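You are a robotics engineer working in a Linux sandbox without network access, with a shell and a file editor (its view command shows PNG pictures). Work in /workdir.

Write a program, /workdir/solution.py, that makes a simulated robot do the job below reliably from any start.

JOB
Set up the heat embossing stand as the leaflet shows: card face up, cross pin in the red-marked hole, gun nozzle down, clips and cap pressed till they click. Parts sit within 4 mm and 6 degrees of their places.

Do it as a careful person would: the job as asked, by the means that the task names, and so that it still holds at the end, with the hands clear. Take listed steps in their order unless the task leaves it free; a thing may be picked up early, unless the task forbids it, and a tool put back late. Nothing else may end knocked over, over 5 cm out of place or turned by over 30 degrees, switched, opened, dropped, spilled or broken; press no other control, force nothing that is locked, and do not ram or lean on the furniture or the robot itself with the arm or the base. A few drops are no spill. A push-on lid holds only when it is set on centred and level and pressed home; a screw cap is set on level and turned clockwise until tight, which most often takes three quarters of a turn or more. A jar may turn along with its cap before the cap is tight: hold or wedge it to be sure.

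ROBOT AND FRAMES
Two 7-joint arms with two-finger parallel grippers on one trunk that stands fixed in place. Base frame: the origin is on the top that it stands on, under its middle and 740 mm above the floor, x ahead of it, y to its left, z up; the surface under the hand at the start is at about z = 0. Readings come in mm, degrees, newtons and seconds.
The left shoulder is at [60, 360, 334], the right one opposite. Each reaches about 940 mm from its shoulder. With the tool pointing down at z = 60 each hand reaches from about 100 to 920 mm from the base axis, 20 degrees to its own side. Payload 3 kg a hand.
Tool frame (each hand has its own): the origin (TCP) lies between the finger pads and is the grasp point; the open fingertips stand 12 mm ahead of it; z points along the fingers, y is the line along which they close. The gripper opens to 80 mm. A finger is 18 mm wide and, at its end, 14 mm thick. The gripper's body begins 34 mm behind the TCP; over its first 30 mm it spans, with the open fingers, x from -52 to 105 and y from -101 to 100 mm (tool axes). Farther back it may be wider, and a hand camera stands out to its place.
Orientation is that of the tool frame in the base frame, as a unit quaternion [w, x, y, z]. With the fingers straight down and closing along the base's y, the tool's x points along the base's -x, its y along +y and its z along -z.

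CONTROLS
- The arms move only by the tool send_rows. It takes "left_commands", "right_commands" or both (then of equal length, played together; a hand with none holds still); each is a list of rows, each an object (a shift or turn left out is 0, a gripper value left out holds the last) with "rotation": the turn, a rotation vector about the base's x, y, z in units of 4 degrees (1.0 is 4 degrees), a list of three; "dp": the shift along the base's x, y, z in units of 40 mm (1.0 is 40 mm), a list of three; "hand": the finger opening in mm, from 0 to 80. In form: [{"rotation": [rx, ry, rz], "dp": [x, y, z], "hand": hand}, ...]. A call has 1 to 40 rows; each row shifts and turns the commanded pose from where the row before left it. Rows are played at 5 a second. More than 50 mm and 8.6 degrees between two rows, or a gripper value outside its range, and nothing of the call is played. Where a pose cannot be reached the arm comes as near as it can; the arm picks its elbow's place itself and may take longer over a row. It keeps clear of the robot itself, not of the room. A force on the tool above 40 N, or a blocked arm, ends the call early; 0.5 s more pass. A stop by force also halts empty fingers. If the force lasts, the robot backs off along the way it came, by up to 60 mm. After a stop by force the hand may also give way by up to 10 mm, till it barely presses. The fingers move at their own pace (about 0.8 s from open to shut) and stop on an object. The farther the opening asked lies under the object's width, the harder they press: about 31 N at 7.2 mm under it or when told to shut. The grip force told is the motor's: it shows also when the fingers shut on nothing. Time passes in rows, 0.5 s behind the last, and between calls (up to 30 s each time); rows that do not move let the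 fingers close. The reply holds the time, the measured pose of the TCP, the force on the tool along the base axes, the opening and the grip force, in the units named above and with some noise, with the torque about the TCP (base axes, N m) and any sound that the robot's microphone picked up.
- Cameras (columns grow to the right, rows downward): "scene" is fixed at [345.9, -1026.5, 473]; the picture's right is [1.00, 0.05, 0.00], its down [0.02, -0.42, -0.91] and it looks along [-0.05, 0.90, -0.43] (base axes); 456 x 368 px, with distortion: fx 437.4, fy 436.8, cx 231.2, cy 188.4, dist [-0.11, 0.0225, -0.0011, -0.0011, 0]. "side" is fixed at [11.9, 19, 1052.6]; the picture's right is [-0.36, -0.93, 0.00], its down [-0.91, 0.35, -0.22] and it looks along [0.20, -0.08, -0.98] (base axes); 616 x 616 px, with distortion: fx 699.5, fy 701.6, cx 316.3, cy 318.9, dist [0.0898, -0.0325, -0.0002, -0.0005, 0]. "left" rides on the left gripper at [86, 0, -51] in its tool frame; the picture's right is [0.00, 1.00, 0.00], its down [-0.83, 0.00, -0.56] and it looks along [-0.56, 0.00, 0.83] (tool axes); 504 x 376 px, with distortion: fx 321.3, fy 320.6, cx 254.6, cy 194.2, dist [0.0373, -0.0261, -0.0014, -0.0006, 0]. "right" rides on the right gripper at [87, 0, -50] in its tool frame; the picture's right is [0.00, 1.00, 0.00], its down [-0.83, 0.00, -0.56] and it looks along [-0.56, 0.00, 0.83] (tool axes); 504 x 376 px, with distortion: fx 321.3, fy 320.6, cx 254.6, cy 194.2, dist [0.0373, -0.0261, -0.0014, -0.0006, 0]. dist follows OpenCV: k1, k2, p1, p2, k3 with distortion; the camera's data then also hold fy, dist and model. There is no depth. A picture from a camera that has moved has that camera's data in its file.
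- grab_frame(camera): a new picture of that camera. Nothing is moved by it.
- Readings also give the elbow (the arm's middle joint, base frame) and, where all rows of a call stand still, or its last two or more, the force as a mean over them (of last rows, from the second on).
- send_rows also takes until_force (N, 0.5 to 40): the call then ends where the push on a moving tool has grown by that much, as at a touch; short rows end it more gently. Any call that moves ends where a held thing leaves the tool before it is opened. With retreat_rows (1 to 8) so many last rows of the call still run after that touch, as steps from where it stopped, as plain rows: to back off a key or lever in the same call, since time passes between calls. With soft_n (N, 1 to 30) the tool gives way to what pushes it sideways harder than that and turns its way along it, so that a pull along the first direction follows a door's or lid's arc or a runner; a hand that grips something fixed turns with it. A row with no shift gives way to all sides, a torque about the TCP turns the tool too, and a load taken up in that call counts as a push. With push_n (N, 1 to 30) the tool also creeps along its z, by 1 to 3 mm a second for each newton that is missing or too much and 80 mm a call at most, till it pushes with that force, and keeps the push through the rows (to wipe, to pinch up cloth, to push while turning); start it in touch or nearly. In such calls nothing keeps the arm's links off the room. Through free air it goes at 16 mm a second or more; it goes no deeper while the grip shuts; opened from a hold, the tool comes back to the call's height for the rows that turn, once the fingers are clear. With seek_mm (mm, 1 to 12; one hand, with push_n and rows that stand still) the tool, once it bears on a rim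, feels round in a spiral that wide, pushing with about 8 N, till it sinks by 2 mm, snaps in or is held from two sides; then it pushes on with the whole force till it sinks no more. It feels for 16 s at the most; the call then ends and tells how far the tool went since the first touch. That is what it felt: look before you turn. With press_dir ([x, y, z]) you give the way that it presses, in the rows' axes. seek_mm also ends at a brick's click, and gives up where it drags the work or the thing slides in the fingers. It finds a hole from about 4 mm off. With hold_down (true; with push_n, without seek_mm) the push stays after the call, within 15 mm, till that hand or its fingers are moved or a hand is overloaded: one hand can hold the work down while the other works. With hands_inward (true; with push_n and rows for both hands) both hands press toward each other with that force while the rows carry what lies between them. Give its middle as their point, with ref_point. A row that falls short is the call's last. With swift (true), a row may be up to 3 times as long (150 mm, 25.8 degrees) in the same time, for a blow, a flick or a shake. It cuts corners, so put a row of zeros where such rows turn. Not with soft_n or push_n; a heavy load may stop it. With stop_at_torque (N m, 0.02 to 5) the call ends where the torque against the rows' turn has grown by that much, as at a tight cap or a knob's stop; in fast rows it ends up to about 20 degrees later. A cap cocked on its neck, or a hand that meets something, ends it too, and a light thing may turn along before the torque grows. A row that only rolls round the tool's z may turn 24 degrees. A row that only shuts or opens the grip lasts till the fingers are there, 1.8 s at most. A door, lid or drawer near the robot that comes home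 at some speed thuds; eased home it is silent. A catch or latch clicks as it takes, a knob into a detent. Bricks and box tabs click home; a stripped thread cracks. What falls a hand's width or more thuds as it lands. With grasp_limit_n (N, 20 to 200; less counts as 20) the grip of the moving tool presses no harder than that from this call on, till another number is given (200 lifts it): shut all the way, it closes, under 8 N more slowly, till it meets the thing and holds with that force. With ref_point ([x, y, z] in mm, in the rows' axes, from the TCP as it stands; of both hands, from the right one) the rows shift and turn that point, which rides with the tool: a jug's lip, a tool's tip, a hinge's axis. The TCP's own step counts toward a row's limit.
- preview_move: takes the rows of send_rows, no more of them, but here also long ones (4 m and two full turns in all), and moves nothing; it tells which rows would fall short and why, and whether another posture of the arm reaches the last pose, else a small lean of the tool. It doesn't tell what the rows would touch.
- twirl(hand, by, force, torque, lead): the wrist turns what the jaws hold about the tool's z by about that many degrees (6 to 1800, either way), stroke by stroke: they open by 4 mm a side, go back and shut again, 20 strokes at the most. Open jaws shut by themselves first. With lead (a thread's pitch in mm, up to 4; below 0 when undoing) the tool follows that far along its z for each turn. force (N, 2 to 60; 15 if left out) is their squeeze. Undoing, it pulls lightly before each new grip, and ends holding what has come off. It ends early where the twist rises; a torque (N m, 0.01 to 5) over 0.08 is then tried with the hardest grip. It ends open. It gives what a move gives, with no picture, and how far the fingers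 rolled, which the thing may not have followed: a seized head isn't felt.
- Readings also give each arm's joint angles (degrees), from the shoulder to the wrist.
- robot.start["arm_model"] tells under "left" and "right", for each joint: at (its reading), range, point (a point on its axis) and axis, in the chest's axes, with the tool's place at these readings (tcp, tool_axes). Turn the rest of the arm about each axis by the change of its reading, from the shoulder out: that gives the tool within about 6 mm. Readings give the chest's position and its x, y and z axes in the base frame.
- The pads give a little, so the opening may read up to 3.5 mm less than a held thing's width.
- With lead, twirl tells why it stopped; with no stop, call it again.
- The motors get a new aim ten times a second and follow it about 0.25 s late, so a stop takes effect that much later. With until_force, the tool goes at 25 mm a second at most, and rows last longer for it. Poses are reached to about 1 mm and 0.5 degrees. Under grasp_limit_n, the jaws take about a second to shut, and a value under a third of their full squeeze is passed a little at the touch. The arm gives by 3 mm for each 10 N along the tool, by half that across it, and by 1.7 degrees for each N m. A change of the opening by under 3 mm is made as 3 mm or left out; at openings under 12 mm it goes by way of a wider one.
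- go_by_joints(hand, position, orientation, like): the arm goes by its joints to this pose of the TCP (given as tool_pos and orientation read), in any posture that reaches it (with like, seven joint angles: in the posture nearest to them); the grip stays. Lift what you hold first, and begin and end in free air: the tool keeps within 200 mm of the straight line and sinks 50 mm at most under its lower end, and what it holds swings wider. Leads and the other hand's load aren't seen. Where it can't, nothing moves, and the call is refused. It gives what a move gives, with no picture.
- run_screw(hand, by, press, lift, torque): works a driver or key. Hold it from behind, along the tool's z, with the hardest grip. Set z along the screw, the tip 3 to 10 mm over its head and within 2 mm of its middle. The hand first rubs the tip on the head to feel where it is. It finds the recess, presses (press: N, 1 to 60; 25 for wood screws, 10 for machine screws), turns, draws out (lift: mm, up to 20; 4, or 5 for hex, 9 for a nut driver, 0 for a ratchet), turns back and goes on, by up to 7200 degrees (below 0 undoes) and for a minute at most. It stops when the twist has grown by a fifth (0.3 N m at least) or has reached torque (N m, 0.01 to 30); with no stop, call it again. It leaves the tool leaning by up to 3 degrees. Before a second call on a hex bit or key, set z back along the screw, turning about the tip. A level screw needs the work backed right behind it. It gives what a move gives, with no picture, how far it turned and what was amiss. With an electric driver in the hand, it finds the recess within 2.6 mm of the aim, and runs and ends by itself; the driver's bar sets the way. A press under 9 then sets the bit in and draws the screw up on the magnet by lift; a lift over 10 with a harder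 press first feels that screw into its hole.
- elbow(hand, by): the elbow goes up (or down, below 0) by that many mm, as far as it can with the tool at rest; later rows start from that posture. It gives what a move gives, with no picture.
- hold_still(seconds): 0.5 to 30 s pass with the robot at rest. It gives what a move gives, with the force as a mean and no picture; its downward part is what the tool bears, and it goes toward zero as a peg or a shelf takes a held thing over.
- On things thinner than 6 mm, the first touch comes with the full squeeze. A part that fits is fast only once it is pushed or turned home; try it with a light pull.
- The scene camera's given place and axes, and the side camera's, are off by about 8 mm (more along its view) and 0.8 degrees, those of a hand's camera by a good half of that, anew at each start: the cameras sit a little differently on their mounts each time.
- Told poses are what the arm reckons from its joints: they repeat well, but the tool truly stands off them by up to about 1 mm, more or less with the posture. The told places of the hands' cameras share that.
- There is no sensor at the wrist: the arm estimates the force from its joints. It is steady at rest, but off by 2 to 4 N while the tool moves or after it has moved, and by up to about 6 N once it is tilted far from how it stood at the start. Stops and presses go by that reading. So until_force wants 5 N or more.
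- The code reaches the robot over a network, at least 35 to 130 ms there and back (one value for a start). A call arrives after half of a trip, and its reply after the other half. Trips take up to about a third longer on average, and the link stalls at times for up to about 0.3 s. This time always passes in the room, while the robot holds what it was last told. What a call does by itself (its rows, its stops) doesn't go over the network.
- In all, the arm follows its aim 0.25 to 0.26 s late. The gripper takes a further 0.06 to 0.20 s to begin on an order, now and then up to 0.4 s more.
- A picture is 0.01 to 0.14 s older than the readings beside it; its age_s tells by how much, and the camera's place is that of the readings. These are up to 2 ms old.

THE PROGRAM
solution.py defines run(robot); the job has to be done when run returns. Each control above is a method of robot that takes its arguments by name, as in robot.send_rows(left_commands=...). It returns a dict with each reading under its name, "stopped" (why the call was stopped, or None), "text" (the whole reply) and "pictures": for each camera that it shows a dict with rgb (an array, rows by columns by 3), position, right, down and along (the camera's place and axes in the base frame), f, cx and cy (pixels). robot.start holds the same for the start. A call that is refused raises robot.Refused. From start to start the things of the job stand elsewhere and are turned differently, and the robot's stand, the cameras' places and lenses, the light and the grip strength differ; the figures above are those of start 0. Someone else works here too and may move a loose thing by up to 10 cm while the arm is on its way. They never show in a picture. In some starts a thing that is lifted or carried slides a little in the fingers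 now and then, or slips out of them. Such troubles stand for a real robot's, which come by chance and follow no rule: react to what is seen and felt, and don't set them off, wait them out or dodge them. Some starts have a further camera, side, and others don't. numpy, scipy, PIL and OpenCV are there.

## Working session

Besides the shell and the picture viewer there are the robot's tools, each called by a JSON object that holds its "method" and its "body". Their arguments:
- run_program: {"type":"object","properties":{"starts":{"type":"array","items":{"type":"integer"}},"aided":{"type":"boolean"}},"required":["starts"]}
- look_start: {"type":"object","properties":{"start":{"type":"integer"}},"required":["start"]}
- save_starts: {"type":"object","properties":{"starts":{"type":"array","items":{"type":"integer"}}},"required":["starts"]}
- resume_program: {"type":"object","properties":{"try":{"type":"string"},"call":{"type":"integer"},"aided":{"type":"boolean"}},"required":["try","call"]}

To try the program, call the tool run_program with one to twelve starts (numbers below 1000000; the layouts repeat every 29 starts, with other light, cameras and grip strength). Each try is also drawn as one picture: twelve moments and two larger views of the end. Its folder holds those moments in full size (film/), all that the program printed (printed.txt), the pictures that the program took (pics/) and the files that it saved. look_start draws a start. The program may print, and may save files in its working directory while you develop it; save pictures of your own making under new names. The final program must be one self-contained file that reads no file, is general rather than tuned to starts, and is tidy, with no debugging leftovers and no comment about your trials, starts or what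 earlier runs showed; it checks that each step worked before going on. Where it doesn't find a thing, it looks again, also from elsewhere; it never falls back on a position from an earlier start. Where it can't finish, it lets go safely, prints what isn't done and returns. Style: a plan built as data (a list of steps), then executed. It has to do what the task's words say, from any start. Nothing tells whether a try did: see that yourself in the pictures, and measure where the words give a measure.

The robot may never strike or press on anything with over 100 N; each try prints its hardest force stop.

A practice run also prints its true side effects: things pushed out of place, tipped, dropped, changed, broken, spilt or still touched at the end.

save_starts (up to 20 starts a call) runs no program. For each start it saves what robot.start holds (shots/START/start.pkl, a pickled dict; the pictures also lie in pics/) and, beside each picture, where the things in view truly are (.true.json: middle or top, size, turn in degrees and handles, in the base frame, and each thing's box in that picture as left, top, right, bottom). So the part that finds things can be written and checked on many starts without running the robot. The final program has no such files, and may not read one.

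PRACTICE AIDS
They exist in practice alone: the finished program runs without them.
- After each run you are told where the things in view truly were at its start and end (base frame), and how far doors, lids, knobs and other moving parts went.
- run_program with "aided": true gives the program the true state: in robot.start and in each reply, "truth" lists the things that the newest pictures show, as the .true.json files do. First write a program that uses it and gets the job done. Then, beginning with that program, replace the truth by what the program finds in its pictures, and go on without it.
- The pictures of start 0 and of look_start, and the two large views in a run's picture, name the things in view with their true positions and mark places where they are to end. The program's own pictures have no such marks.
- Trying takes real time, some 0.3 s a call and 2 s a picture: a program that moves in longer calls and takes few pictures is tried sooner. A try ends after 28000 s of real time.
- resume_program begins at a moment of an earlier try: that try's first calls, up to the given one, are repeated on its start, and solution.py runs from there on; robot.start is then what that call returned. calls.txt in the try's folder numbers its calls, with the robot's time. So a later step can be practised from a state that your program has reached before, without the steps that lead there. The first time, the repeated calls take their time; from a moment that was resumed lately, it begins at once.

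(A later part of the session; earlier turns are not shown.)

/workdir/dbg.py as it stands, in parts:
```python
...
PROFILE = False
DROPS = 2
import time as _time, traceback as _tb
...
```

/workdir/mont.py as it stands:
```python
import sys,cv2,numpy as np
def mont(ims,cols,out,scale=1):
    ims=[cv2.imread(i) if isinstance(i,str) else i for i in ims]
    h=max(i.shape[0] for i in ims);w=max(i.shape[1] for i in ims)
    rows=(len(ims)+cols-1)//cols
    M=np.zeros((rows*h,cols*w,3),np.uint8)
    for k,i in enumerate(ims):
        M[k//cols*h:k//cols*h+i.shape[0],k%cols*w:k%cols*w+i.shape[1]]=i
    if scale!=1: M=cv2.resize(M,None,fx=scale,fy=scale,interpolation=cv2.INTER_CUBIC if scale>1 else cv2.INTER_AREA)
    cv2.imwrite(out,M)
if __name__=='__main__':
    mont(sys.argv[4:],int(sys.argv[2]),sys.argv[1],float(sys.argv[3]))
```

{"method": "run_program", "body": {"starts": [184,185,186,187,188,189,190,191], "aided": true}}

```text
start 184: the program ran to its end; ended at 799 s after 553 calls; force stops 0; side effects: none; picture: runs/059_start184/film.png
truly, at the start (base frame, mm): gold powder pot middle [242.0, -170.0, 28.0], turned -24.0 degrees; copper powder pot middle [177.0, -101.0, 17.0], turned 104.0 degrees; silver powder pot middle [297.0, -147.0, 28.0], turned 94.0 degrees; white tile middle [474.0, 159.0, 13.0], turned 95.0 degrees; powdered card middle [380.0, 205.0, 20.0], turned -90.0 degrees; square column middle [490.0, 85.0, 88.0], turned -90.0 degrees; cross pin middle [406.0, -288.0, 18.0], turned 152.0 degrees; holder arm middle [372.0, 95.0, 25.0], turned -90.0 degrees; cordless heat gun middle [496.0, -360.0, 32.0], turned -180.0 degrees; red clip middle [242.0, 254.0, 18.0], turned -178.0 degrees; red clip middle [309.0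, 244.0, 18.0], turned -90.0 degrees; column cap middle [319.0, -24.0, 17.0], turned -126.0 degrees; heat stand leaflet middle [672.0, -71.0, 133.0], turned -92.0 degrees; stand base middle [430.0, -100.0, 31.0], turned -90.0 degrees; purple project board middle [385.0, -100.0, 16.0], turned -90.0 degrees; teal ribbon reel middle [720.0, -600.0, 10.0], turned 90.0 degrees
truly, at the end (base frame, mm): gold powder pot middle [381.0, -185.0, 42.0], turned 0.0 degrees; copper powder pot middle [430.0, -185.0, 42.0], turned 140.0 degrees; silver powder pot middle [480.0, -186.0, 42.0], turned 74.0 degrees; white tile middle [403.0, -65.0, 27.0], turned 90.0 degrees; powdered card middle [402.0, -65.0, 33.0], turned -90.0 degrees; square column middle [476.0, -65.0, 102.0], turned -90.0 degrees; cross pin middle [476.0, -71.0, 110.0], turned 0.0 degrees; holder arm middle [432.0, -65.0, 126.0], turned -90.0 degrees; cordless heat gun middle [397.0, -64.0, 175.0], turned -71.0 degrees; red clip middle [402.0, -118.0, 44.0], turned 143.0 degrees; red clip middle [402.0, -12.0, 44.0], turned -111.0 degrees; column cap middle [474.0, -65.0, 181.0], turned -156.0 degrees
Trying again, as the pin has left the fingers.
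Moving the gun aside to get at the pin.
Trying again, as the gun has left the fingers.
The stand is set up.

start 185: the program ran to its end; ended at 877 s after 622 calls; force stops 0; side effects: none; picture: runs/059_start185/film.png
truly, at the start (base frame, mm): gold powder pot middle [202.0, 3.0, 19.0], turned 70.0 degrees; copper powder pot middle [221.0, -166.0, 28.0], turned 21.0 degrees; silver powder pot middle [276.0, -148.0, 28.0], turned 88.0 degrees; white tile middle [458.0, 304.0, 11.0], turned -126.0 degrees; powdered card middle [380.0, 205.0, 20.0], turned -90.0 degrees; square column middle [490.0, 85.0, 88.0], turned -90.0 degrees; cross pin middle [405.0, -288.0, 18.0], turned 152.0 degrees; holder arm middle [372.0, 95.0, 25.0], turned -90.0 degrees; cordless heat gun middle [496.0, -360.0, 32.0], turned -180.0 degrees; red clip middle [257.0, 249.0, 18.0], turned -141.0 degrees; red clip middle [269.0, 120.0, 18.0], turned -105.0 degrees; column cap middle [256.0, 46.0, 17.0], turned -80.0 degrees; napkin middle [431.0, 461.0, 27.0], its own corners [[329.0, 567.0, 45.0], [367.0, 430.0, 0.0], [522.0, 365.0, 8.0], [581.0, 446.0, 15.0]], 23% lying open; heat stand leaflet middle [675.0, -66.0, 133.0], turned -89.0 degrees; stand base middle [430.0, -100.0, 31.0], turned -90.0 degrees; purple project board middle [385.0, -100.0, 16.0], turned -90.0 degrees
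truly, at the end (base frame, mm): gold powder pot middle [381.0, -186.0, 42.0], turned 35.0 degrees; copper powder pot middle [430.0, -187.0, 42.0], turned 12.0 degrees; silver powder pot middle [481.0, -186.0, 42.0], turned 69.0 degrees; white tile middle [403.0, -65.0, 27.0], turned -90.0 degrees; powdered card middle [403.0, -65.0, 33.0], turned -89.0 degrees; square column middle [476.0, -65.0, 102.0], turned -90.0 degrees; cross pin middle [476.0, -69.0, 110.0], turned 0.0 degrees; holder arm middle [432.0, -65.0, 126.0], turned -90.0 degrees; cordless heat gun middle [397.0, -65.0, 175.0], turned 78.0 degrees; red clip middle [402.0, -118.0, 44.0], turned 180.0 degrees; red clip middle [402.0, -12.0, 44.0], turned -125.0 degrees; column cap middle [474.0, -65.0, 181.0], turned -9.0 degrees
The silver pot seems to have been moved.
Trying again, as the holder has left the fingers.
Trying again, as the cap has left the fingers.
Trying again, as the gun has left the fingers.
The stand is set up.

start 186: the program ran to its end; ended at 219 s after 160 calls; force stops 0; side effects: none; picture: runs/059_start186/film.png
truly, at the start (base frame, mm): gold powder pot middle [298.0, -107.0, 28.0], turned -70.0 degrees; copper powder pot middle [182.0, -308.0, 17.0], turned -87.0 degrees; silver powder pot middle [248.0, -224.0, 28.0], turned 170.0 degrees; white tile middle [495.0, 57.0, 13.0], turned 179.0 degrees; powdered card middle [380.0, 105.0, 20.0], turned -90.0 degrees; square column middle [490.0, -15.0, 88.0], turned -90.0 degrees; cross pin middle [406.0, -388.0, 18.0], turned 152.0 degrees; holder arm middle [372.0, -5.0, 25.0], turned -90.0 degrees; cordless heat gun middle [496.0, -460.0, 32.0], turned -180.0 degrees; red clip middle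 [177.0, 85.0, 9.0], turned -76.0 degrees; red clip middle [291.0, 106.0, 18.0], turned -73.0 degrees; column cap middle [324.0, -218.0, 17.0], turned 0.0 degrees; heat stand leaflet middle [679.0, -175.0, 133.0], turned -92.0 degrees; stand base middle [430.0, -200.0, 31.0], turned -90.0 degrees; purple project board middle [385.0, -200.0, 16.0], turned -90.0 degrees; patterned paper pad middle [665.0, 440.0, 5.0], turned -83.0 degrees
truly, at the end (base frame, mm): gold powder pot middle [298.0, -107.0, 28.0], turned -70.0 degrees; copper powder pot middle [182.0, -308.0, 17.0], turned -87.0 degrees; silver powder pot middle [248.0, -224.0, 28.0], turned 170.0 degrees; white tile middle [402.0, -164.0, 27.0], turned -90.0 degrees; powdered card middle [343.0, -120.0, 20.0], turned -90.0 degrees; square column middle [490.0, -15.0, 88.0], turned -90.0 degrees; cross pin middle [406.0, -388.0, 18.0], turned 153.0 degrees; holder arm middle [372.0, -5.0, 25.0], turned -90.0 degrees; cordless heat gun middle [496.0, -460.0, 32.0], turned -180.0 degrees; red clip middle [177.0, 85.0, 9.0], turned -76.0 degrees; red clip middle [291.0, 106.0, 18.0], turned -73.0 degrees; column cap middle [324.0, -218.0, 17.0], turned 0.0 degrees; heat stand leaflet middle [679.0, -175.0, 133.0], turned -92.0 degrees
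Trying again, as the card has left the fingers.
Trying again, as no grip on the card leaves the hand enough room.
Trying again, as no grip on the card leaves the hand enough room.
Trying again, as no grip on the card leaves the hand enough room.
Trying again, as no grip on the card leaves the hand enough room.
Trying again, as no grip on the card leaves the hand enough room.
Trying again, as no grip on the card leaves the hand enough room.
Trying again, as no grip on the card leaves the hand enough room.
Stopping, as the card could not be brought to its place.
Not done: lay the card face up on the tile; press the first clip on its stud; press the second clip on its stud; stand the gold pot in its ring; stand the copper pot in its ring; stand the silver pot in its ring; stand the column in its socket; push the pin through the red-marked hole; lower the holder down the column onto the pin; press the cap on the column; hang the gun nozzle down in the holder's ring

start 187: the program ran to its end; ended at 876 s after 624 calls; force stops 0; side effects: none; picture: runs/059_start187/film.png
truly, at the start (base frame, mm): gold powder pot middle [290.0, 46.0, 28.0], turned 135.0 degrees; copper powder pot middle [197.0, 73.0, 19.0], turned -137.0 degrees; silver powder pot middle [201.0, 8.0, 19.0], turned -84.0 degrees; white tile middle [476.0, 271.0, 13.0], turned 88.0 degrees; powdered card middle [380.0, 305.0, 20.0], turned -90.0 degrees; square column middle [490.0, 185.0, 88.0], turned -90.0 degrees; cross pin middle [405.0, -188.0, 18.0], turned 152.0 degrees; holder arm middle [388.0, 159.0, 25.0], turned -87.0 degrees; cordless heat gun middle [496.0, -260.0, 32.0], turned -180.0 degrees; red clip middle [272.0, 342.0, 18.0], turned 83.0 degrees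; red clip middle [275.0, 397.0, 16.0], turned 11.0 degrees; column cap middle [125.0, 116.0, 8.0], turned 4.0 degrees; heat stand leaflet middle [664.0, 41.0, 133.0], turned -90.0 degrees; napkin middle [431.0, 561.0, 27.0], its own corners [[329.0, 667.0, 45.0], [367.0, 530.0, 0.0], [522.0, 465.0, 8.0], [581.0, 546.0, 15.0]], 23% lying open; stand base middle [430.0, 0.0, 31.0], turned -90.0 degrees; purple project board middle [385.0, 0.0, 16.0], turned -90.0 degrees
truly, at the end (base frame, mm): gold powder pot middle [381.0, -85.0, 42.0], turned 105.0 degrees; copper powder pot middle [432.0, -85.0, 42.0], turned 164.0 degrees; silver powder pot middle [481.0, -86.0, 42.0], turned -123.0 degrees; white tile middle [404.0, 35.0, 27.0], turned 90.0 degrees; powdered card middle [403.0, 34.0, 33.0], turned -90.0 degrees; square column middle [477.0, 35.0, 102.0], turned -90.0 degrees; cross pin middle [477.0, 30.0, 110.0], turned 180.0 degrees; holder arm middle [433.0, 35.0, 126.0], turned -90.0 degrees; cordless heat gun middle [398.0, 35.0, 175.0], turned 2.0 degrees; red clip middle [403.0, -18.0, 44.0], turned 93.0 degrees; red clip middle [403.0, 88.0, 44.0], turned 32.0 degrees; column cap middle [474.0, 35.0, 181.0], turned -16.0 degrees
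Trying again, as the pin has left the fingers.
Trying again, as the gun is held up 34 mm short of its place.
The stand is set up.

start 188: the program ran to its end; ended at 666 s after 505 calls; force stops 0; side effects: none; picture: runs/059_start188/film.png
truly, at the start (base frame, mm): gold powder pot middle [199.0, -58.0, 19.0], turned 164.0 degrees; copper powder pot middle [297.0, -55.0, 28.0], turned -56.0 degrees; silver powder pot middle [230.0, -137.0, 28.0], turned -144.0 degrees; white tile middle [552.0, 151.0, 13.0], turned -139.0 degrees; powdered card middle [380.0, 155.0, 20.0], turned -90.0 degrees; square column middle [490.0, 35.0, 88.0], turned -90.0 degrees; cross pin middle [406.0, -338.0, 18.0], turned 152.0 degrees; holder arm middle [372.0, 45.0, 25.0], turned -90.0 degrees; cordless heat gun middle [496.0, -410.0, 32.0], turned -180.0 degrees; red clip middle [271.0, 206.0, 18.0], turned 14.0 degrees; red clip middle [213.0, 92.0, 16.0], turned 115.0 degrees; column cap middle [236.0, 0.0, 17.0], turned 41.0 degrees; heat stand leaflet middle [671.0, -180.0, 133.0], turned -92.0 degrees; stand base middle [430.0, -150.0, 31.0], turned -90.0 degrees; purple project board middle [385.0, -150.0, 16.0], turned -90.0 degrees
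truly, at the end (base frame, mm): gold powder pot middle [380.0, -236.0, 42.0], turned 135.0 degrees; copper powder pot middle [431.0, -236.0, 42.0], turned -75.0 degrees; silver powder pot middle [481.0, -236.0, 42.0], turned -43.0 degrees; white tile middle [403.0, -115.0, 27.0], turned -90.0 degrees; powdered card middle [402.0, -115.0, 33.0], turned -90.0 degrees; square column middle [476.0, -115.0, 102.0], turned -90.0 degrees; cross pin middle [476.0, -119.0, 110.0], turned -1.0 degrees; holder arm middle [432.0, -115.0, 126.0], turned -90.0 degrees; cordless heat gun middle [397.0, -115.0, 175.0], turned -101.0 degrees; red clip middle [402.0, -168.0, 44.0], turned -26.0 degrees; red clip middle [402.0, -62.0, 44.0], turned 53.0 degrees; column cap middle [474.0, -115.0, 181.0], turned 19.0 degrees; heat stand leaflet middle [671.0, -180.0, 133.0], turned -92.0 degrees
Trying again, as the holder has left the fingers.
Trying again, as the cap has left the fingers.
The stand is set up.

start 189: the program ran to its end; ended at 772 s after 587 calls; force stops 0; side effects: none; picture: runs/059_start189/film.png
truly, at the start (base frame, mm): gold powder pot middle [140.0, 6.0, 19.0], turned -85.0 degrees; copper powder pot middle [309.0, -203.0, 28.0], turned -73.0 degrees; silver powder pot middle [245.0, -18.0, 28.0], turned 140.0 degrees; white tile middle [380.0, 296.0, 12.0], turned 96.0 degrees; powdered card middle [380.0, 205.0, 20.0], turned -90.0 degrees; square column middle [490.0, 85.0, 88.0], turned -90.0 degrees; cross pin middle [405.0, -288.0, 18.0], turned 152.0 degrees; holder arm middle [372.0, 95.0, 25.0], turned -90.0 degrees; cordless heat gun middle [496.0, -360.0, 32.0], turned -180.0 degrees; red clip middle [170.0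, 197.0, 9.0], turned -132.0 degrees; red clip middle [303.0, 259.0, 18.0], turned 52.0 degrees; column cap middle [227.0, 43.0, 17.0], turned -88.0 degrees; heat stand leaflet middle [670.0, -126.0, 133.0], turned -92.0 degrees; stand base middle [430.0, -100.0, 31.0], turned -90.0 degrees; napkin middle [431.0, 461.0, 27.0], its own corners [[329.0, 567.0, 45.0], [367.0, 430.0, 0.0], [522.0, 365.0, 8.0], [581.0, 446.0, 15.0]], 23% lying open; purple project board middle [385.0, -100.0, 16.0], turned -90.0 degrees
truly, at the end (base frame, mm): gold powder pot middle [380.0, -187.0, 42.0], turned 165.0 degrees; copper powder pot middle [430.0, -186.0, 42.0], turned 40.0 degrees; silver powder pot middle [481.0, -186.0, 42.0], turned -164.0 degrees; white tile middle [403.0, -65.0, 27.0], turned 90.0 degrees; powdered card middle [402.0, -65.0, 33.0], turned -90.0 degrees; square column middle [476.0, -65.0, 102.0], turned -90.0 degrees; cross pin middle [476.0, -69.0, 110.0], turned -179.0 degrees; holder arm middle [432.0, -65.0, 126.0], turned -90.0 degrees; cordless heat gun middle [397.0, -66.0, 175.0], turned -82.0 degrees; red clip middle [402.0, -12.0, 44.0], turned -162.0 degrees; red clip middle [402.0, -118.0, 44.0], turned 21.0 degrees; column cap middle [474.0, -65.0, 181.0], turned 99.0 degrees
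Trying again, as the copper pot has left the fingers.
Trying again, as the silver pot is not where it was.
Trying again, as the column has left the fingers.
Trying again, as the holder has left the fingers.
Trying again, as the cap has left the fingers.
The stand is set up.

start 190: the program ran to its end; ended at 678 s after 502 calls; force stops 0; side effects: none; picture: runs/059_start190/film.png
truly, at the start (base frame, mm): gold powder pot middle [182.0, -146.0, 17.0], turned 85.0 degrees; copper powder pot middle [199.0, -206.0, 19.0], turned 113.0 degrees; silver powder pot middle [291.0, -97.0, 28.0], turned 134.0 degrees; white tile middle [558.0, 230.0, 12.0], turned -164.0 degrees; powdered card middle [380.0, 205.0, 20.0], turned -90.0 degrees; square column middle [490.0, 85.0, 88.0], turned -90.0 degrees; cross pin middle [405.0, -288.0, 18.0], turned 152.0 degrees; holder arm middle [372.0, 95.0, 25.0], turned -90.0 degrees; cordless heat gun middle [496.0, -360.0, 32.0], turned -180.0 degrees; red clip middle [163.0, 171.0, 9.0], turned 125.0 degrees; red clip middle [227.0, 275.0, 18.0], turned -75.0 degrees; column cap middle [322.0, 6.0, 17.0], turned 92.0 degrees; heat stand leaflet middle [670.0, -100.0, 133.0], turned -90.0 degrees; stand base middle [430.0, -100.0, 31.0], turned -90.0 degrees; purple project board middle [385.0, -100.0, 16.0], turned -90.0 degrees; napkin middle [431.0, 461.0, 27.0], its own corners [[329.0, 567.0, 45.0], [367.0, 430.0, 0.0], [522.0, 365.0, 8.0], [581.0, 446.0, 15.0]], 23% lying open
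truly, at the end (base frame, mm): gold powder pot middle [381.0, -186.0, 42.0], turned -149.0 degrees; copper powder pot middle [431.0, -187.0, 42.0], turned 113.0 degrees; silver powder pot middle [481.0, -186.0, 42.0], turned 113.0 degrees; white tile middle [402.0, -65.0, 27.0], turned 90.0 degrees; powdered card middle [402.0, -66.0, 33.0], turned -89.0 degrees; square column middle [476.0, -65.0, 102.0], turned -90.0 degrees; cross pin middle [476.0, -69.0, 110.0], turned -2.0 degrees; holder arm middle [432.0, -65.0, 126.0], turned -90.0 degrees; cordless heat gun middle [397.0, -64.0, 175.0], turned -72.0 degrees; red clip middle [402.0, -12.0, 44.0], turned 96.0 degrees; red clip middle [402.0, -118.0, 44.0], turned -54.0 degrees; column cap middle [474.0, -65.0, 181.0], turned 1.0 degrees
Trying again, as the pin has left the fingers.
Trying again, as the cap has left the fingers.
The stand is set up.

start 191: the program ran to its end; ended at 673 s after 517 calls; force stops 0; side effects: none; picture: runs/059_start191/film.png
truly, at the start (base frame, mm): gold powder pot middle [301.0, -46.0, 28.0], turned 154.0 degrees; copper powder pot middle [305.0, 11.0, 28.0], turned 85.0 degrees; silver powder pot middle [180.0, 56.0, 17.0], turned 88.0 degrees; white tile middle [485.0, 355.0, 11.0], turned 117.0 degrees; powdered card middle [380.0, 255.0, 20.0], turned -90.0 degrees; square column middle [490.0, 135.0, 88.0], turned -90.0 degrees; cross pin middle [405.0, -238.0, 18.0], turned 152.0 degrees; holder arm middle [372.0, 145.0, 25.0], turned -90.0 degrees; cordless heat gun middle [496.0, -310.0, 32.0], turned -180.0 degrees; red clip middle [268.0, 229.0, 18.0], turned 81.0 degrees; red clip middle [222.0, 331.0, 18.0], turned -103.0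 degrees; column cap middle [299.0, 63.0, 17.0], turned -13.0 degrees; napkin middle [431.0, 511.0, 27.0], its own corners [[329.0, 617.0, 45.0], [367.0, 480.0, 0.0], [522.0, 415.0, 8.0], [581.0, 496.0, 15.0]], 23% lying open; heat stand leaflet middle [670.0, -50.0, 133.0], turned -90.0 degrees; patterned paper pad middle [665.0, 590.0, 5.0], turned -83.0 degrees; stand base middle [430.0, -50.0, 31.0], turned -90.0 degrees
truly, at the end (base frame, mm): gold powder pot middle [380.0, -137.0, 42.0], turned 150.0 degrees; copper powder pot middle [431.0, -136.0, 42.0], turned 35.0 degrees; silver powder pot middle [481.0, -135.0, 42.0], turned 23.0 degrees; white tile middle [402.0, -15.0, 27.0], turned 90.0 degrees; powdered card middle [403.0, -15.0, 33.0], turned -90.0 degrees; square column middle [476.0, -15.0, 102.0], turned -90.0 degrees; cross pin middle [476.0, -18.0, 110.0], turned -177.0 degrees; holder arm middle [432.0, -14.0, 126.0], turned -90.0 degrees; cordless heat gun middle [397.0, -14.0, 175.0], turned -52.0 degrees; red clip middle [402.0, -68.0, 44.0], turned 51.0 degrees; red clip middle [402.0, 38.0, 44.0], turned -113.0 degrees; column cap middle [474.0, -15.0, 181.0], turned -33.0 degrees
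Trying again, as the gold pot is not where it was.
Trying again, as the silver pot has left the fingers.
Trying again, as the pin has left the fingers.
Trying again, as the holder has left the fingers.
The stand is set up.
```

```bash
cd /workdir; sed -i 's/^DROPS = 2/DROPS = 0/' dbg.py; grep -v "find [^c]" runs/059_start186/log.txt | sed -n 12,50p | cut -c1-190; ls runs/059_start186/pics | grep png | tail -12 | tr '\n' ' '; python3 mont.py v/s.png 2 1.5 $(ls runs/059_start186/pics/*.png | sort | tail -4); cat pl.py
```

```text
[74 109] settle [0.2 0. 0.1] [16. 19. 20. 142. -40. 42. -20.] [378. 22. 38. -37.]
[75 112] feel touch [-0.4 0.3 1.1] F [0.3, 0.2, 1.1] gap 55.0
[75 112] short -0.9
[79 115] track base e[0.3 -0.3 -1.6] lean 0.0/0 yaw 0.1/-90 0.61 |
[79 115] confirm ok tile e[0.2 -0.9 -1.7] lean 0.1/0 yaw 0.0/-90 0.94
[79 115] leg card left [380. 105. 32.] tilt 12 cam 90 -> [402. -166. 45.] tilt 12 cam 90 0.1s
[87 124] refine card e[0.4 0.4 -0.7] lean 0.0/0 yaw -0.0/-90 0.82 13
[87 124] leg card left [380. 105. 33.] tilt 12 cam 90 -> [402. -166. 45.] tilt 12 cam 90 0.1s
[94 132] shut 53.1 [33. 20. 5. 146. -28. 24. -25.] [361. 12. 23. -40.]
[96 135] send_rows heard = thud 1.6 -0.3
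[96 135] STOPPED stopped in row 12 (left hand): the held thing left the tool; the commanded pose is now the measured one
[98 138] PRINT Trying again, as the card has left the fingers.
[110 152] track base e[0.1 0.2 -1. ] lean 0.0/0 yaw 0.0/-90 0.67 |
[110 152] find card e[-0.1 0.2 1.2] lean 23.4/21 yaw -0.2/-90
[110 152] PRINT Trying again, as no grip on the card leaves the hand enough room.
[118 165] track base e[0.3 0.4 -0.7] lean 0.0/0 yaw -0.0/-90 0.68 |
[118 165] confirm ok card e[-0. 0.7 0.4] lean 23.8/21 yaw -0.3/-90 0.70
[118 165] PRINT Trying again, as no grip on the card leaves the hand enough room.
[126 174] track base e[0.2 0.4 -0.6] lean 0.0/0 yaw 0.0/-90 0.68 |
[126 174] confirm ok card e[-0.1 0.7 0.7] lean 24.0/21 yaw -0.3/-90 0.68
[126 174] PRINT Trying again, as no grip on the card leaves the hand enough room.
[134 184] track base e[0.3 0.2 -0.8] lean 0.0/0 yaw 0.0/-90 0.68 |
[134 184] confirm ok card e[-0.1 0.5 0.3] lean 23.9/21 yaw -0.3/-90 0.70
[134 184] PRINT Trying again, as no grip on the card leaves the hand enough room.
[142 194] track base e[0.3 0.4 -0.6] lean 0.0/0 yaw 0.0/-90 0.68 |
[142 194] confirm ok card e[-0.2 0.6 0.2] lean 23.9/21 yaw -0.3/-90 0.70
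[142 194] PRINT Trying again, as no grip on the card leaves the hand enough room.
[150 203] track base e[0.4 0.4 -0.5] lean 0.0/0 yaw -0.0/-90 0.68 |
[150 203] confirm ok card e[-0.1 0.5 0.2] lean 23.8/21 yaw -0.2/-90 0.69
[150 203] PRINT Trying again, as no grip on the card leaves the hand enough room.
[158 212] track base e[0.3 0.3 -0.5] lean 0.0/0 yaw 0.0/-90 0.70 |
[158 212] confirm ok card e[-0. 0.6 0.3] lean 23.9/21 yaw -0.2/-90 0.69
[158 212] PRINT Trying again, as no grip on the card leaves the hand enough room.
[158 212] PRINT Stopping, as the card could not be brought to its place.
[158 212] PRINT Not done: lay the card face up on the tile; press the first clip on its stud; press the second clip on its stud; stand the gold pot in its ring; stand the copper pot in its r
[160 219] cpu 65 MB 260 elbow [374. 364. -484.]
133_left.png 138_left.png 142_left.png 147_left.png 151_left.png 156_left.png 160_left.png 165_left.png 169_left.png 173_left.png 178_left.png 182_left.png from dev import *
"offline planning on saved scenes"
class Rob:
    def __init__(s,n): s.start=pickle.load(open(f'shots/{n}/start.pkl','rb'))
main.ring_colours=lambda *a:POWDERS; main.red_band=lambda b,v,h:h==87
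def scene_at(s):
    d=pickle.load(open(f'scenes/{s}.pkl','rb')); sc=Scene(Rob(s))
    for k,p in d['poses'].items(): q=sc.base if k=='base' else sc.parts[k]; q.body=Body(shape_of(k),p); q.lost=False
    sc.board=Body(BOARD,d['board']); sc.fixtures+=[sc.board]+[Body(Shape(a),b) for a,b in d['fixtures']]; sc.walls.append(Body(LEAFLET,d['leaflet'])); sc.base_height=sc.base.body.pose[2,3]
    for a in sc.arms: a.pose=a.parking
    return sc,make_plan(sc,[])
def tl(p): return f"{p[:3,3].round()} tilt {angle(p[:3,2],-Z):.0f} cam {np.degrees(np.arctan2(p[1,0],p[0,0])):.0f}"
def legs(sc,st):
    "number of legs needed, 0 if none"
    for n in range(1,5):
        l=best_leg(sc,st.part,st.place)
        if not l: return 0
        st.part.body=Body(st.part.kind.shape,l.leaving@l.grip.in_hand)
        if l.place is st.place: return n
    return -1
def done(st): st.part.body=Body(st.part.kind.shape,st.place.goal); st.part.place=st.place
if __name__=='__main__':
  for s in map(int,sys.argv[1:]):
    sc,plan=scene_at(s); o=''; t=time.time()
    for st in plan:
        n=legs(sc,st); done(st)
        if n!=1: o+=f' {st.part.name}:{n}'
    print(s,o,f'{time.time()-t:.0f}s',flush=True)
```

View /workdir/v/s.png

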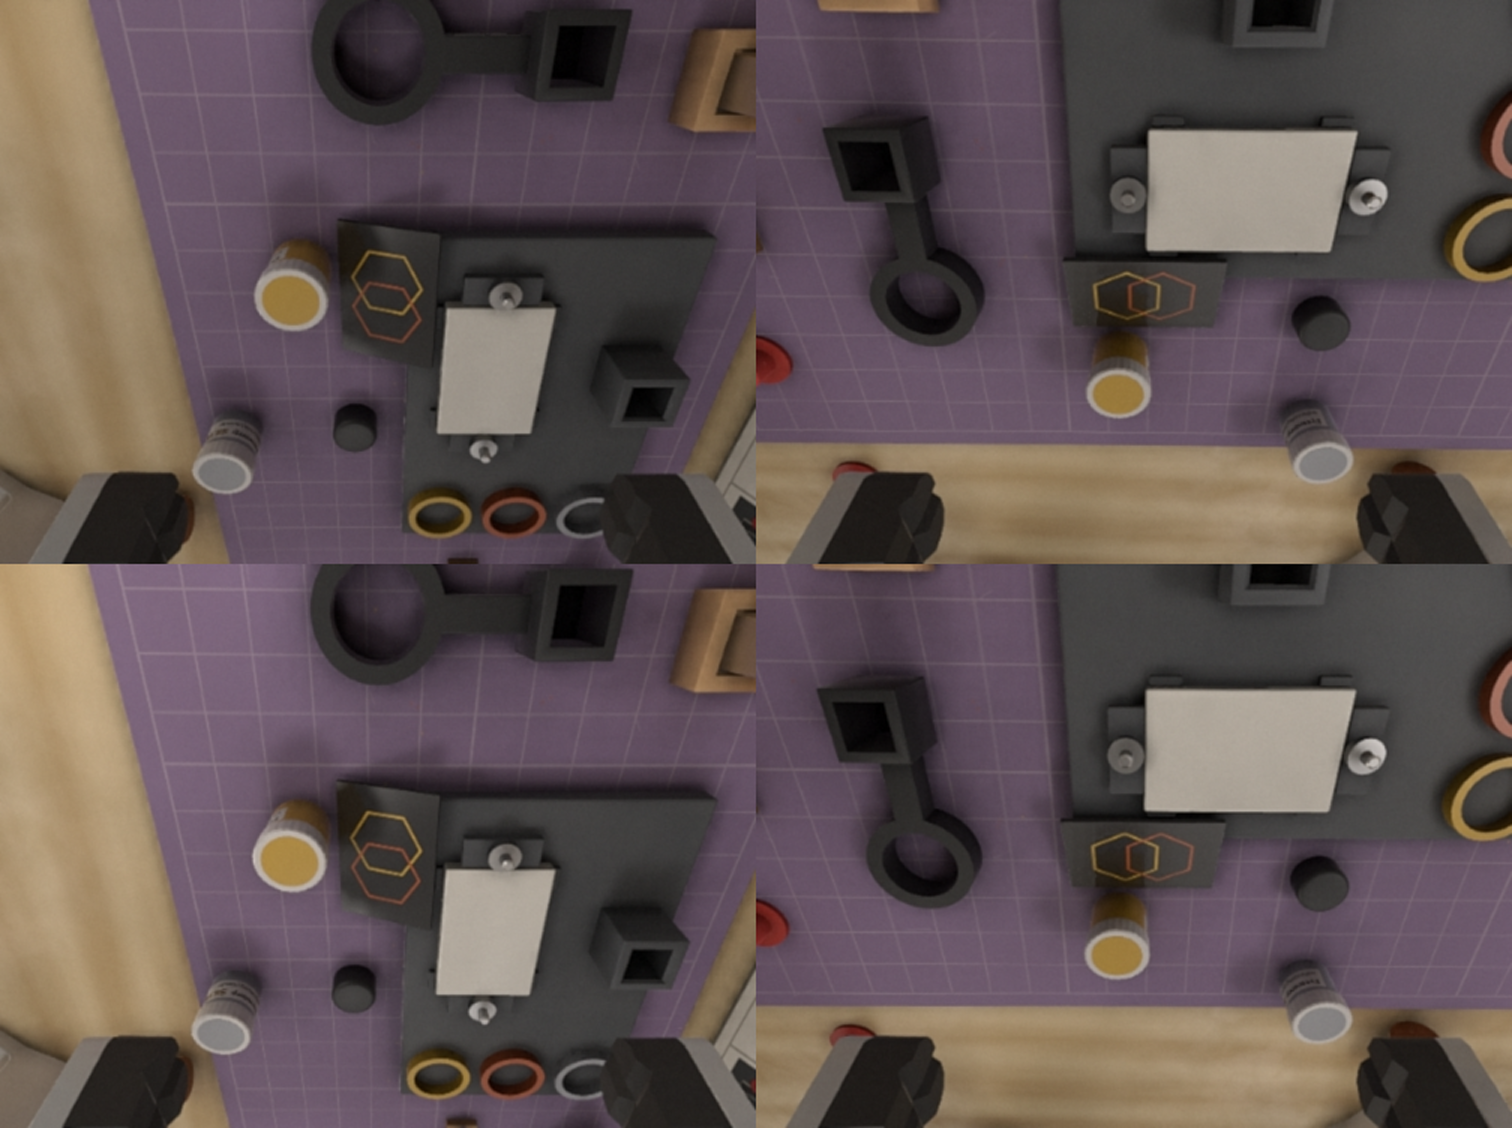

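```bash
cd /workdir; grep -n -A200 "leg gun" runs/059_start187/log.txt | cut -d- -f2- | cut -c1-210 | head -64; sed -n 40,312p src/a_geometry.py | grep -n "^def \|^class \|    def " | tr '\n' ';' | cut -c1-2500
```

```text
270. 35.] tilt 11 cam -91 -> [393. 38. 184.] tilt 88 cam -111 0.8s
[416 534] refine gun e[-0.4 0.1 -0. ] lean 90.0/90 0.46 13
270. 35.] tilt 11 cam -91 -> [393. 38. 184.] tilt 88 cam -111 0.9s
[423 542] shut 45.9 [0. 23. 10. 140. 7. 26. -87.] [399. 8. 27. -86.]
[425 546] PRINT forced drop gun [403. 26. 151.]
[427 549] shut 45.9 [32. 31. 43. 114. -72. 117. -24.] [526. 60. 103. -25.]
[429 552] elbow right [219. -162. 539.] -> [177. -149. 554.] [54. 34. 22. 108. -70. 117. -28.] tool moved 0.6
[431 553] load gun e[-6.9 6.1 25.8] lean 10.7/4 0.00
[431 553] track base e[0.4 0.4 -0.7] lean 0.0/0 yaw 0.2/-90 0.00 | holder e[-0.2 0.6 -0.6] lean 3.3/3 yaw -0.1/-90 0.00 | column e[0.3 -0.4 -0.4] lean 1.2/1 yaw -0.3/-90 0.00 |
[434 557] settle [0.3 -0.1 -0.1] [50. 30. 24. 111. -67. 110. -28.] [540. 59. 103. -27.]
[435 560] feel touch [-3.4 0.1 29.9] F [-3.3, 0.5, 4.2] gap 45.9
[436 565] wiggle [395.6 32.2 210.7] [-3.9, -0.7, 9.6]
[437 566] feel touch [-3. 0.4 29.4] F [-4.5, 0.0, 5.4] gap 45.9
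[437 566] short 28.5
[440 569] load gun e[-9.5 10.1 28.2] lean 4.8/3 0.19
[440 569] track base e[0.3 0.4 -0.7] lean 0.0/0 yaw 0.2/-90 0.11 | holder e[-0.2 0.6 -0.6] lean 3.3/3 yaw -0.1/-90 0.00 | column e[0.3 0.6 -0.4] lean 1.2/2 yaw -0.3/-90 0.00 |
[446 576] settle [0.2 -0.1 -0. ] [53. 33. 22. 109. -70. 116. -27.] [550. 61. 108. -23.]
[447 579] feel touch [-3.1 1.4 32.2] F [-7.4, 0.9, 4.0] gap 45.9
[448 584] wiggle [399.4 28.7 212.1] [-8.5, 1.9, 7.0]
[449 585] feel touch [-3. 0.3 30.6] F [-7.3, 1.4, 5.2] gap 45.9
[450 590] wiggle [399.1 28.2 211.7] [-10.1, 1.4, 9.3]
[451 591] feel touch [-2.4 0.5 30.5] F [-8.5, 0.9, 6.4] gap 45.9
[451 591] short 29.6
[454 593] load gun e[-8.8 8.5 25.8] lean 4.8/4 0.14
[454 593] track base e[0.3 0.4 -0.7] lean 0.0/0 yaw 0.2/-90 0.00 | holder e[-3.2 1.6 -1.6] lean 3.3/2 yaw -0.1/-88 0.00 | column e[-1.7 0.6 -0.4] lean 1.2/0 yaw -0.3/-88 0.00 |
[459 599] settle [-0.3 -0.2 -0.1] [54. 33. 21. 109. -70. 116. -28.] [550. 61. 108. -23.]
[460 602] feel touch [-3.7 0.8 30.6] F [-4.5, -0.9, 5.3] gap 45.9
[461 607] wiggle [398.3 29.3 211.7] [-7.9, 1.3, 8.7]
[462 608] feel touch [-2.3 0.8 30.2] F [-6.5, 0.4, 6.8] gap 45.9
[462 608] short 29.3
[465 610] load gun e[-9.2 8.5 26.2] lean 4.8/4 0.22
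[465 610] track base e[0.3 0.4 -0.7] lean 0.0/0 yaw 0.2/-90 0.00 | holder e[-2.2 0.6 -1.6] lean 3.3/3 yaw -0.1/-89 0.00 | column e[-0.7 0.6 -0.4] lean 1.2/1 yaw -0.3/-89 0.00 |
[467 613] settle [0.3 -0.3 0.4] [53. 32. 21. 110. -70. 114. -27.] [546. 62. 108. -23.]
[468 616] feel touch [-3.6 1.2 31.2] F [-5.0, 2.0, 4.0] gap 45.9
[469 621] wiggle [398.9 27.3 212.1] [-6.8, 2.4, 6.3]
[470 622] feel touch [-3.6 0.3 30.2] F [-6.8, 1.8, 5.5] gap 45.9
[471 627] wiggle [398.6 27.4 211.5] [-8.5, 2.7, 10.8]
[472 628] feel touch [-2.7 0.8 30.2] F [-7.4, 1.9, 6.3] gap 45.9
[472 628] short 29.3
[475 631] load gun e[-0.7 -2.3 34.3] lean 4.5/4 0.27
[475 631] track base e[-0.7 0.4 -0.7] lean 0.0/0 yaw 0.2/-90 0.00 | holder e[-2.2 2.6 -1.6] lean 3.3/2 yaw -0.1/-88 0.00 | column e[-1.7 0.6 -0.4] lean 1.2/1 yaw -0.3/-89 0.00 |
[476 633] settle [0.4 0.3 -0. ] [57. 38. 19. 106. -72. 121. -26.] [567. 62. 114. -20.]
[477 636] feel touch [-4.4 0.7 35.4] F [-5.9, -0.7, 4.6] gap 45.9
[478 641] wiggle [391.7 39.1 208. ] [-6.8, -0.8, 8.3]
[479 642] feel touch [-2.6 0.6 34.9] F [-6.2, -0.1, 8.3] gap 45.9
[479 642] short 34.0
[482 644] load gun e[-2.7 -0.5 33.7] lean 4.3/5 0.25
[482 644] track base e[-0.7 0.4 -0.7] lean 0.0/0 yaw 0.2/-90 0.00 | holder e[-3.2 -0.4 -1.6] lean 3.3/2 yaw -0.1/-91 0.00 | column e[-2.7 0.6 -0.4] lean 1.2/0 yaw -0.3/-91 0.00 |
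[484 647] settle [0. 0. -0.] [58. 38. 18. 105. -71. 122. -26.] [569. 61. 115. -19.]
[485 650] feel touch [-2.6 0.6 35.1] F [-4.8, 0.3, 6.1] gap 45.9
[486 655] wiggle [389.4 39.2 207.2] [-4.0, 0.3, 11.7]
[487 656] feel touch [-3. 0.3 34.5] F [-4.3, 0.1, 8.7] gap 45.9
[487 656] short 33.6
[490 658] load gun e[-2.5 0.4 34. ] lean 4.4/5 0.24
[490 658] track base e[-0.7 0.4 -0.7] lean 0.0/0 yaw 0.2/-90 0.00 | holder e[-1.2 0.6 -0.6] lean 3.3/3 yaw -0.1/-90 0.00 | column e[-0.7 0.6 -0.4] lean 1.2/2 yaw -0.3/-90 0.00 |
[492 661] settle [-0.4 0.1 -0.3] [59. 39. 18. 105. -71. 122. -26.] [572. 61. 116. -19.]
[493 664] feel touch [-3.2 -0.2 35.4] F [-5.9, 0.4, 5.5] gap 45.9
[494 669] wiggle [389.7 41.6 208. ] [-6.1, 0.1, 8.1]
[495 670] feel touch [-2.7 0.1 34.7] F [-5.9, -1.4, 8.3] gap 45.9
[495 670] short 33.8
[498 672] load gun e[-3. -0.1 33.9] lean 4.8/6 0.26
[498 672] track base e[-0.7 0.4 -0.7] lean 0.0/0 yaw 0.2/-90 0.00 | holder e[-2.2 -0.4 -1.6] lean 3.3/3 yaw -0.1/-91 0.00 | column e[-1.7 0.6 -0.4] lean 1.2/1 yaw -0.3/-91 0.00 |
[499 674] settle [-0.1 -0.3 0.4] [59. 38. 17. 106. -71. 121. -26.] [568. 61. 115. -19.]
[500 677] feel touch [-2.9 1.3 35.2] F [-5.4, 0.2, 6.2] gap 45.9
1:def shift(vector):;5:def turn(vector, about=(0, 0, 0)):;11:def inverse(pose):;15:def carry(pose, points):;22:def turn_between(start, end):;26:def angle(a, b):;30:def swing(a, b):;35:def distance(a, b):;39:def patch(x, y, z):;43:def near(a, b, length, degrees):;50:class Prism:;62:    def middle(self):;66:    def half(self):;71:    def outline(self, share, step, bore=False):;92:    def corners(self):;95:    def skin(self, step):;107:    def contour(self, eye, step):;143:    def crossing(self, starts, rays, half):;152:    def hides(self, points, eye, grow):;168:    def gap(self, points):;178:def box(length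, width, low, high, paint=None, **more):;182:def tube(diameter, low, high, paint=None, top=None, **more):;186:def hexagon(middle, radius):;195:class Shape:;201:    def bounds(self):;206:    def middle(self):;210:    def radius(self):;214:    def step(self):;218:    def skin(self):;224:    def contour(self, eye):;228:    def hides(self, points, eye, grow):;231:    def gap(self, points):;236:class Body:;242:    def middle(self):;246:    def half(self):;251:    def points(self):;254:    def moved(self, motion):;257:    def hides(self, points, eye, grow):;261:    def gap(self, points):;265:    def close(self, points, reach):;
```

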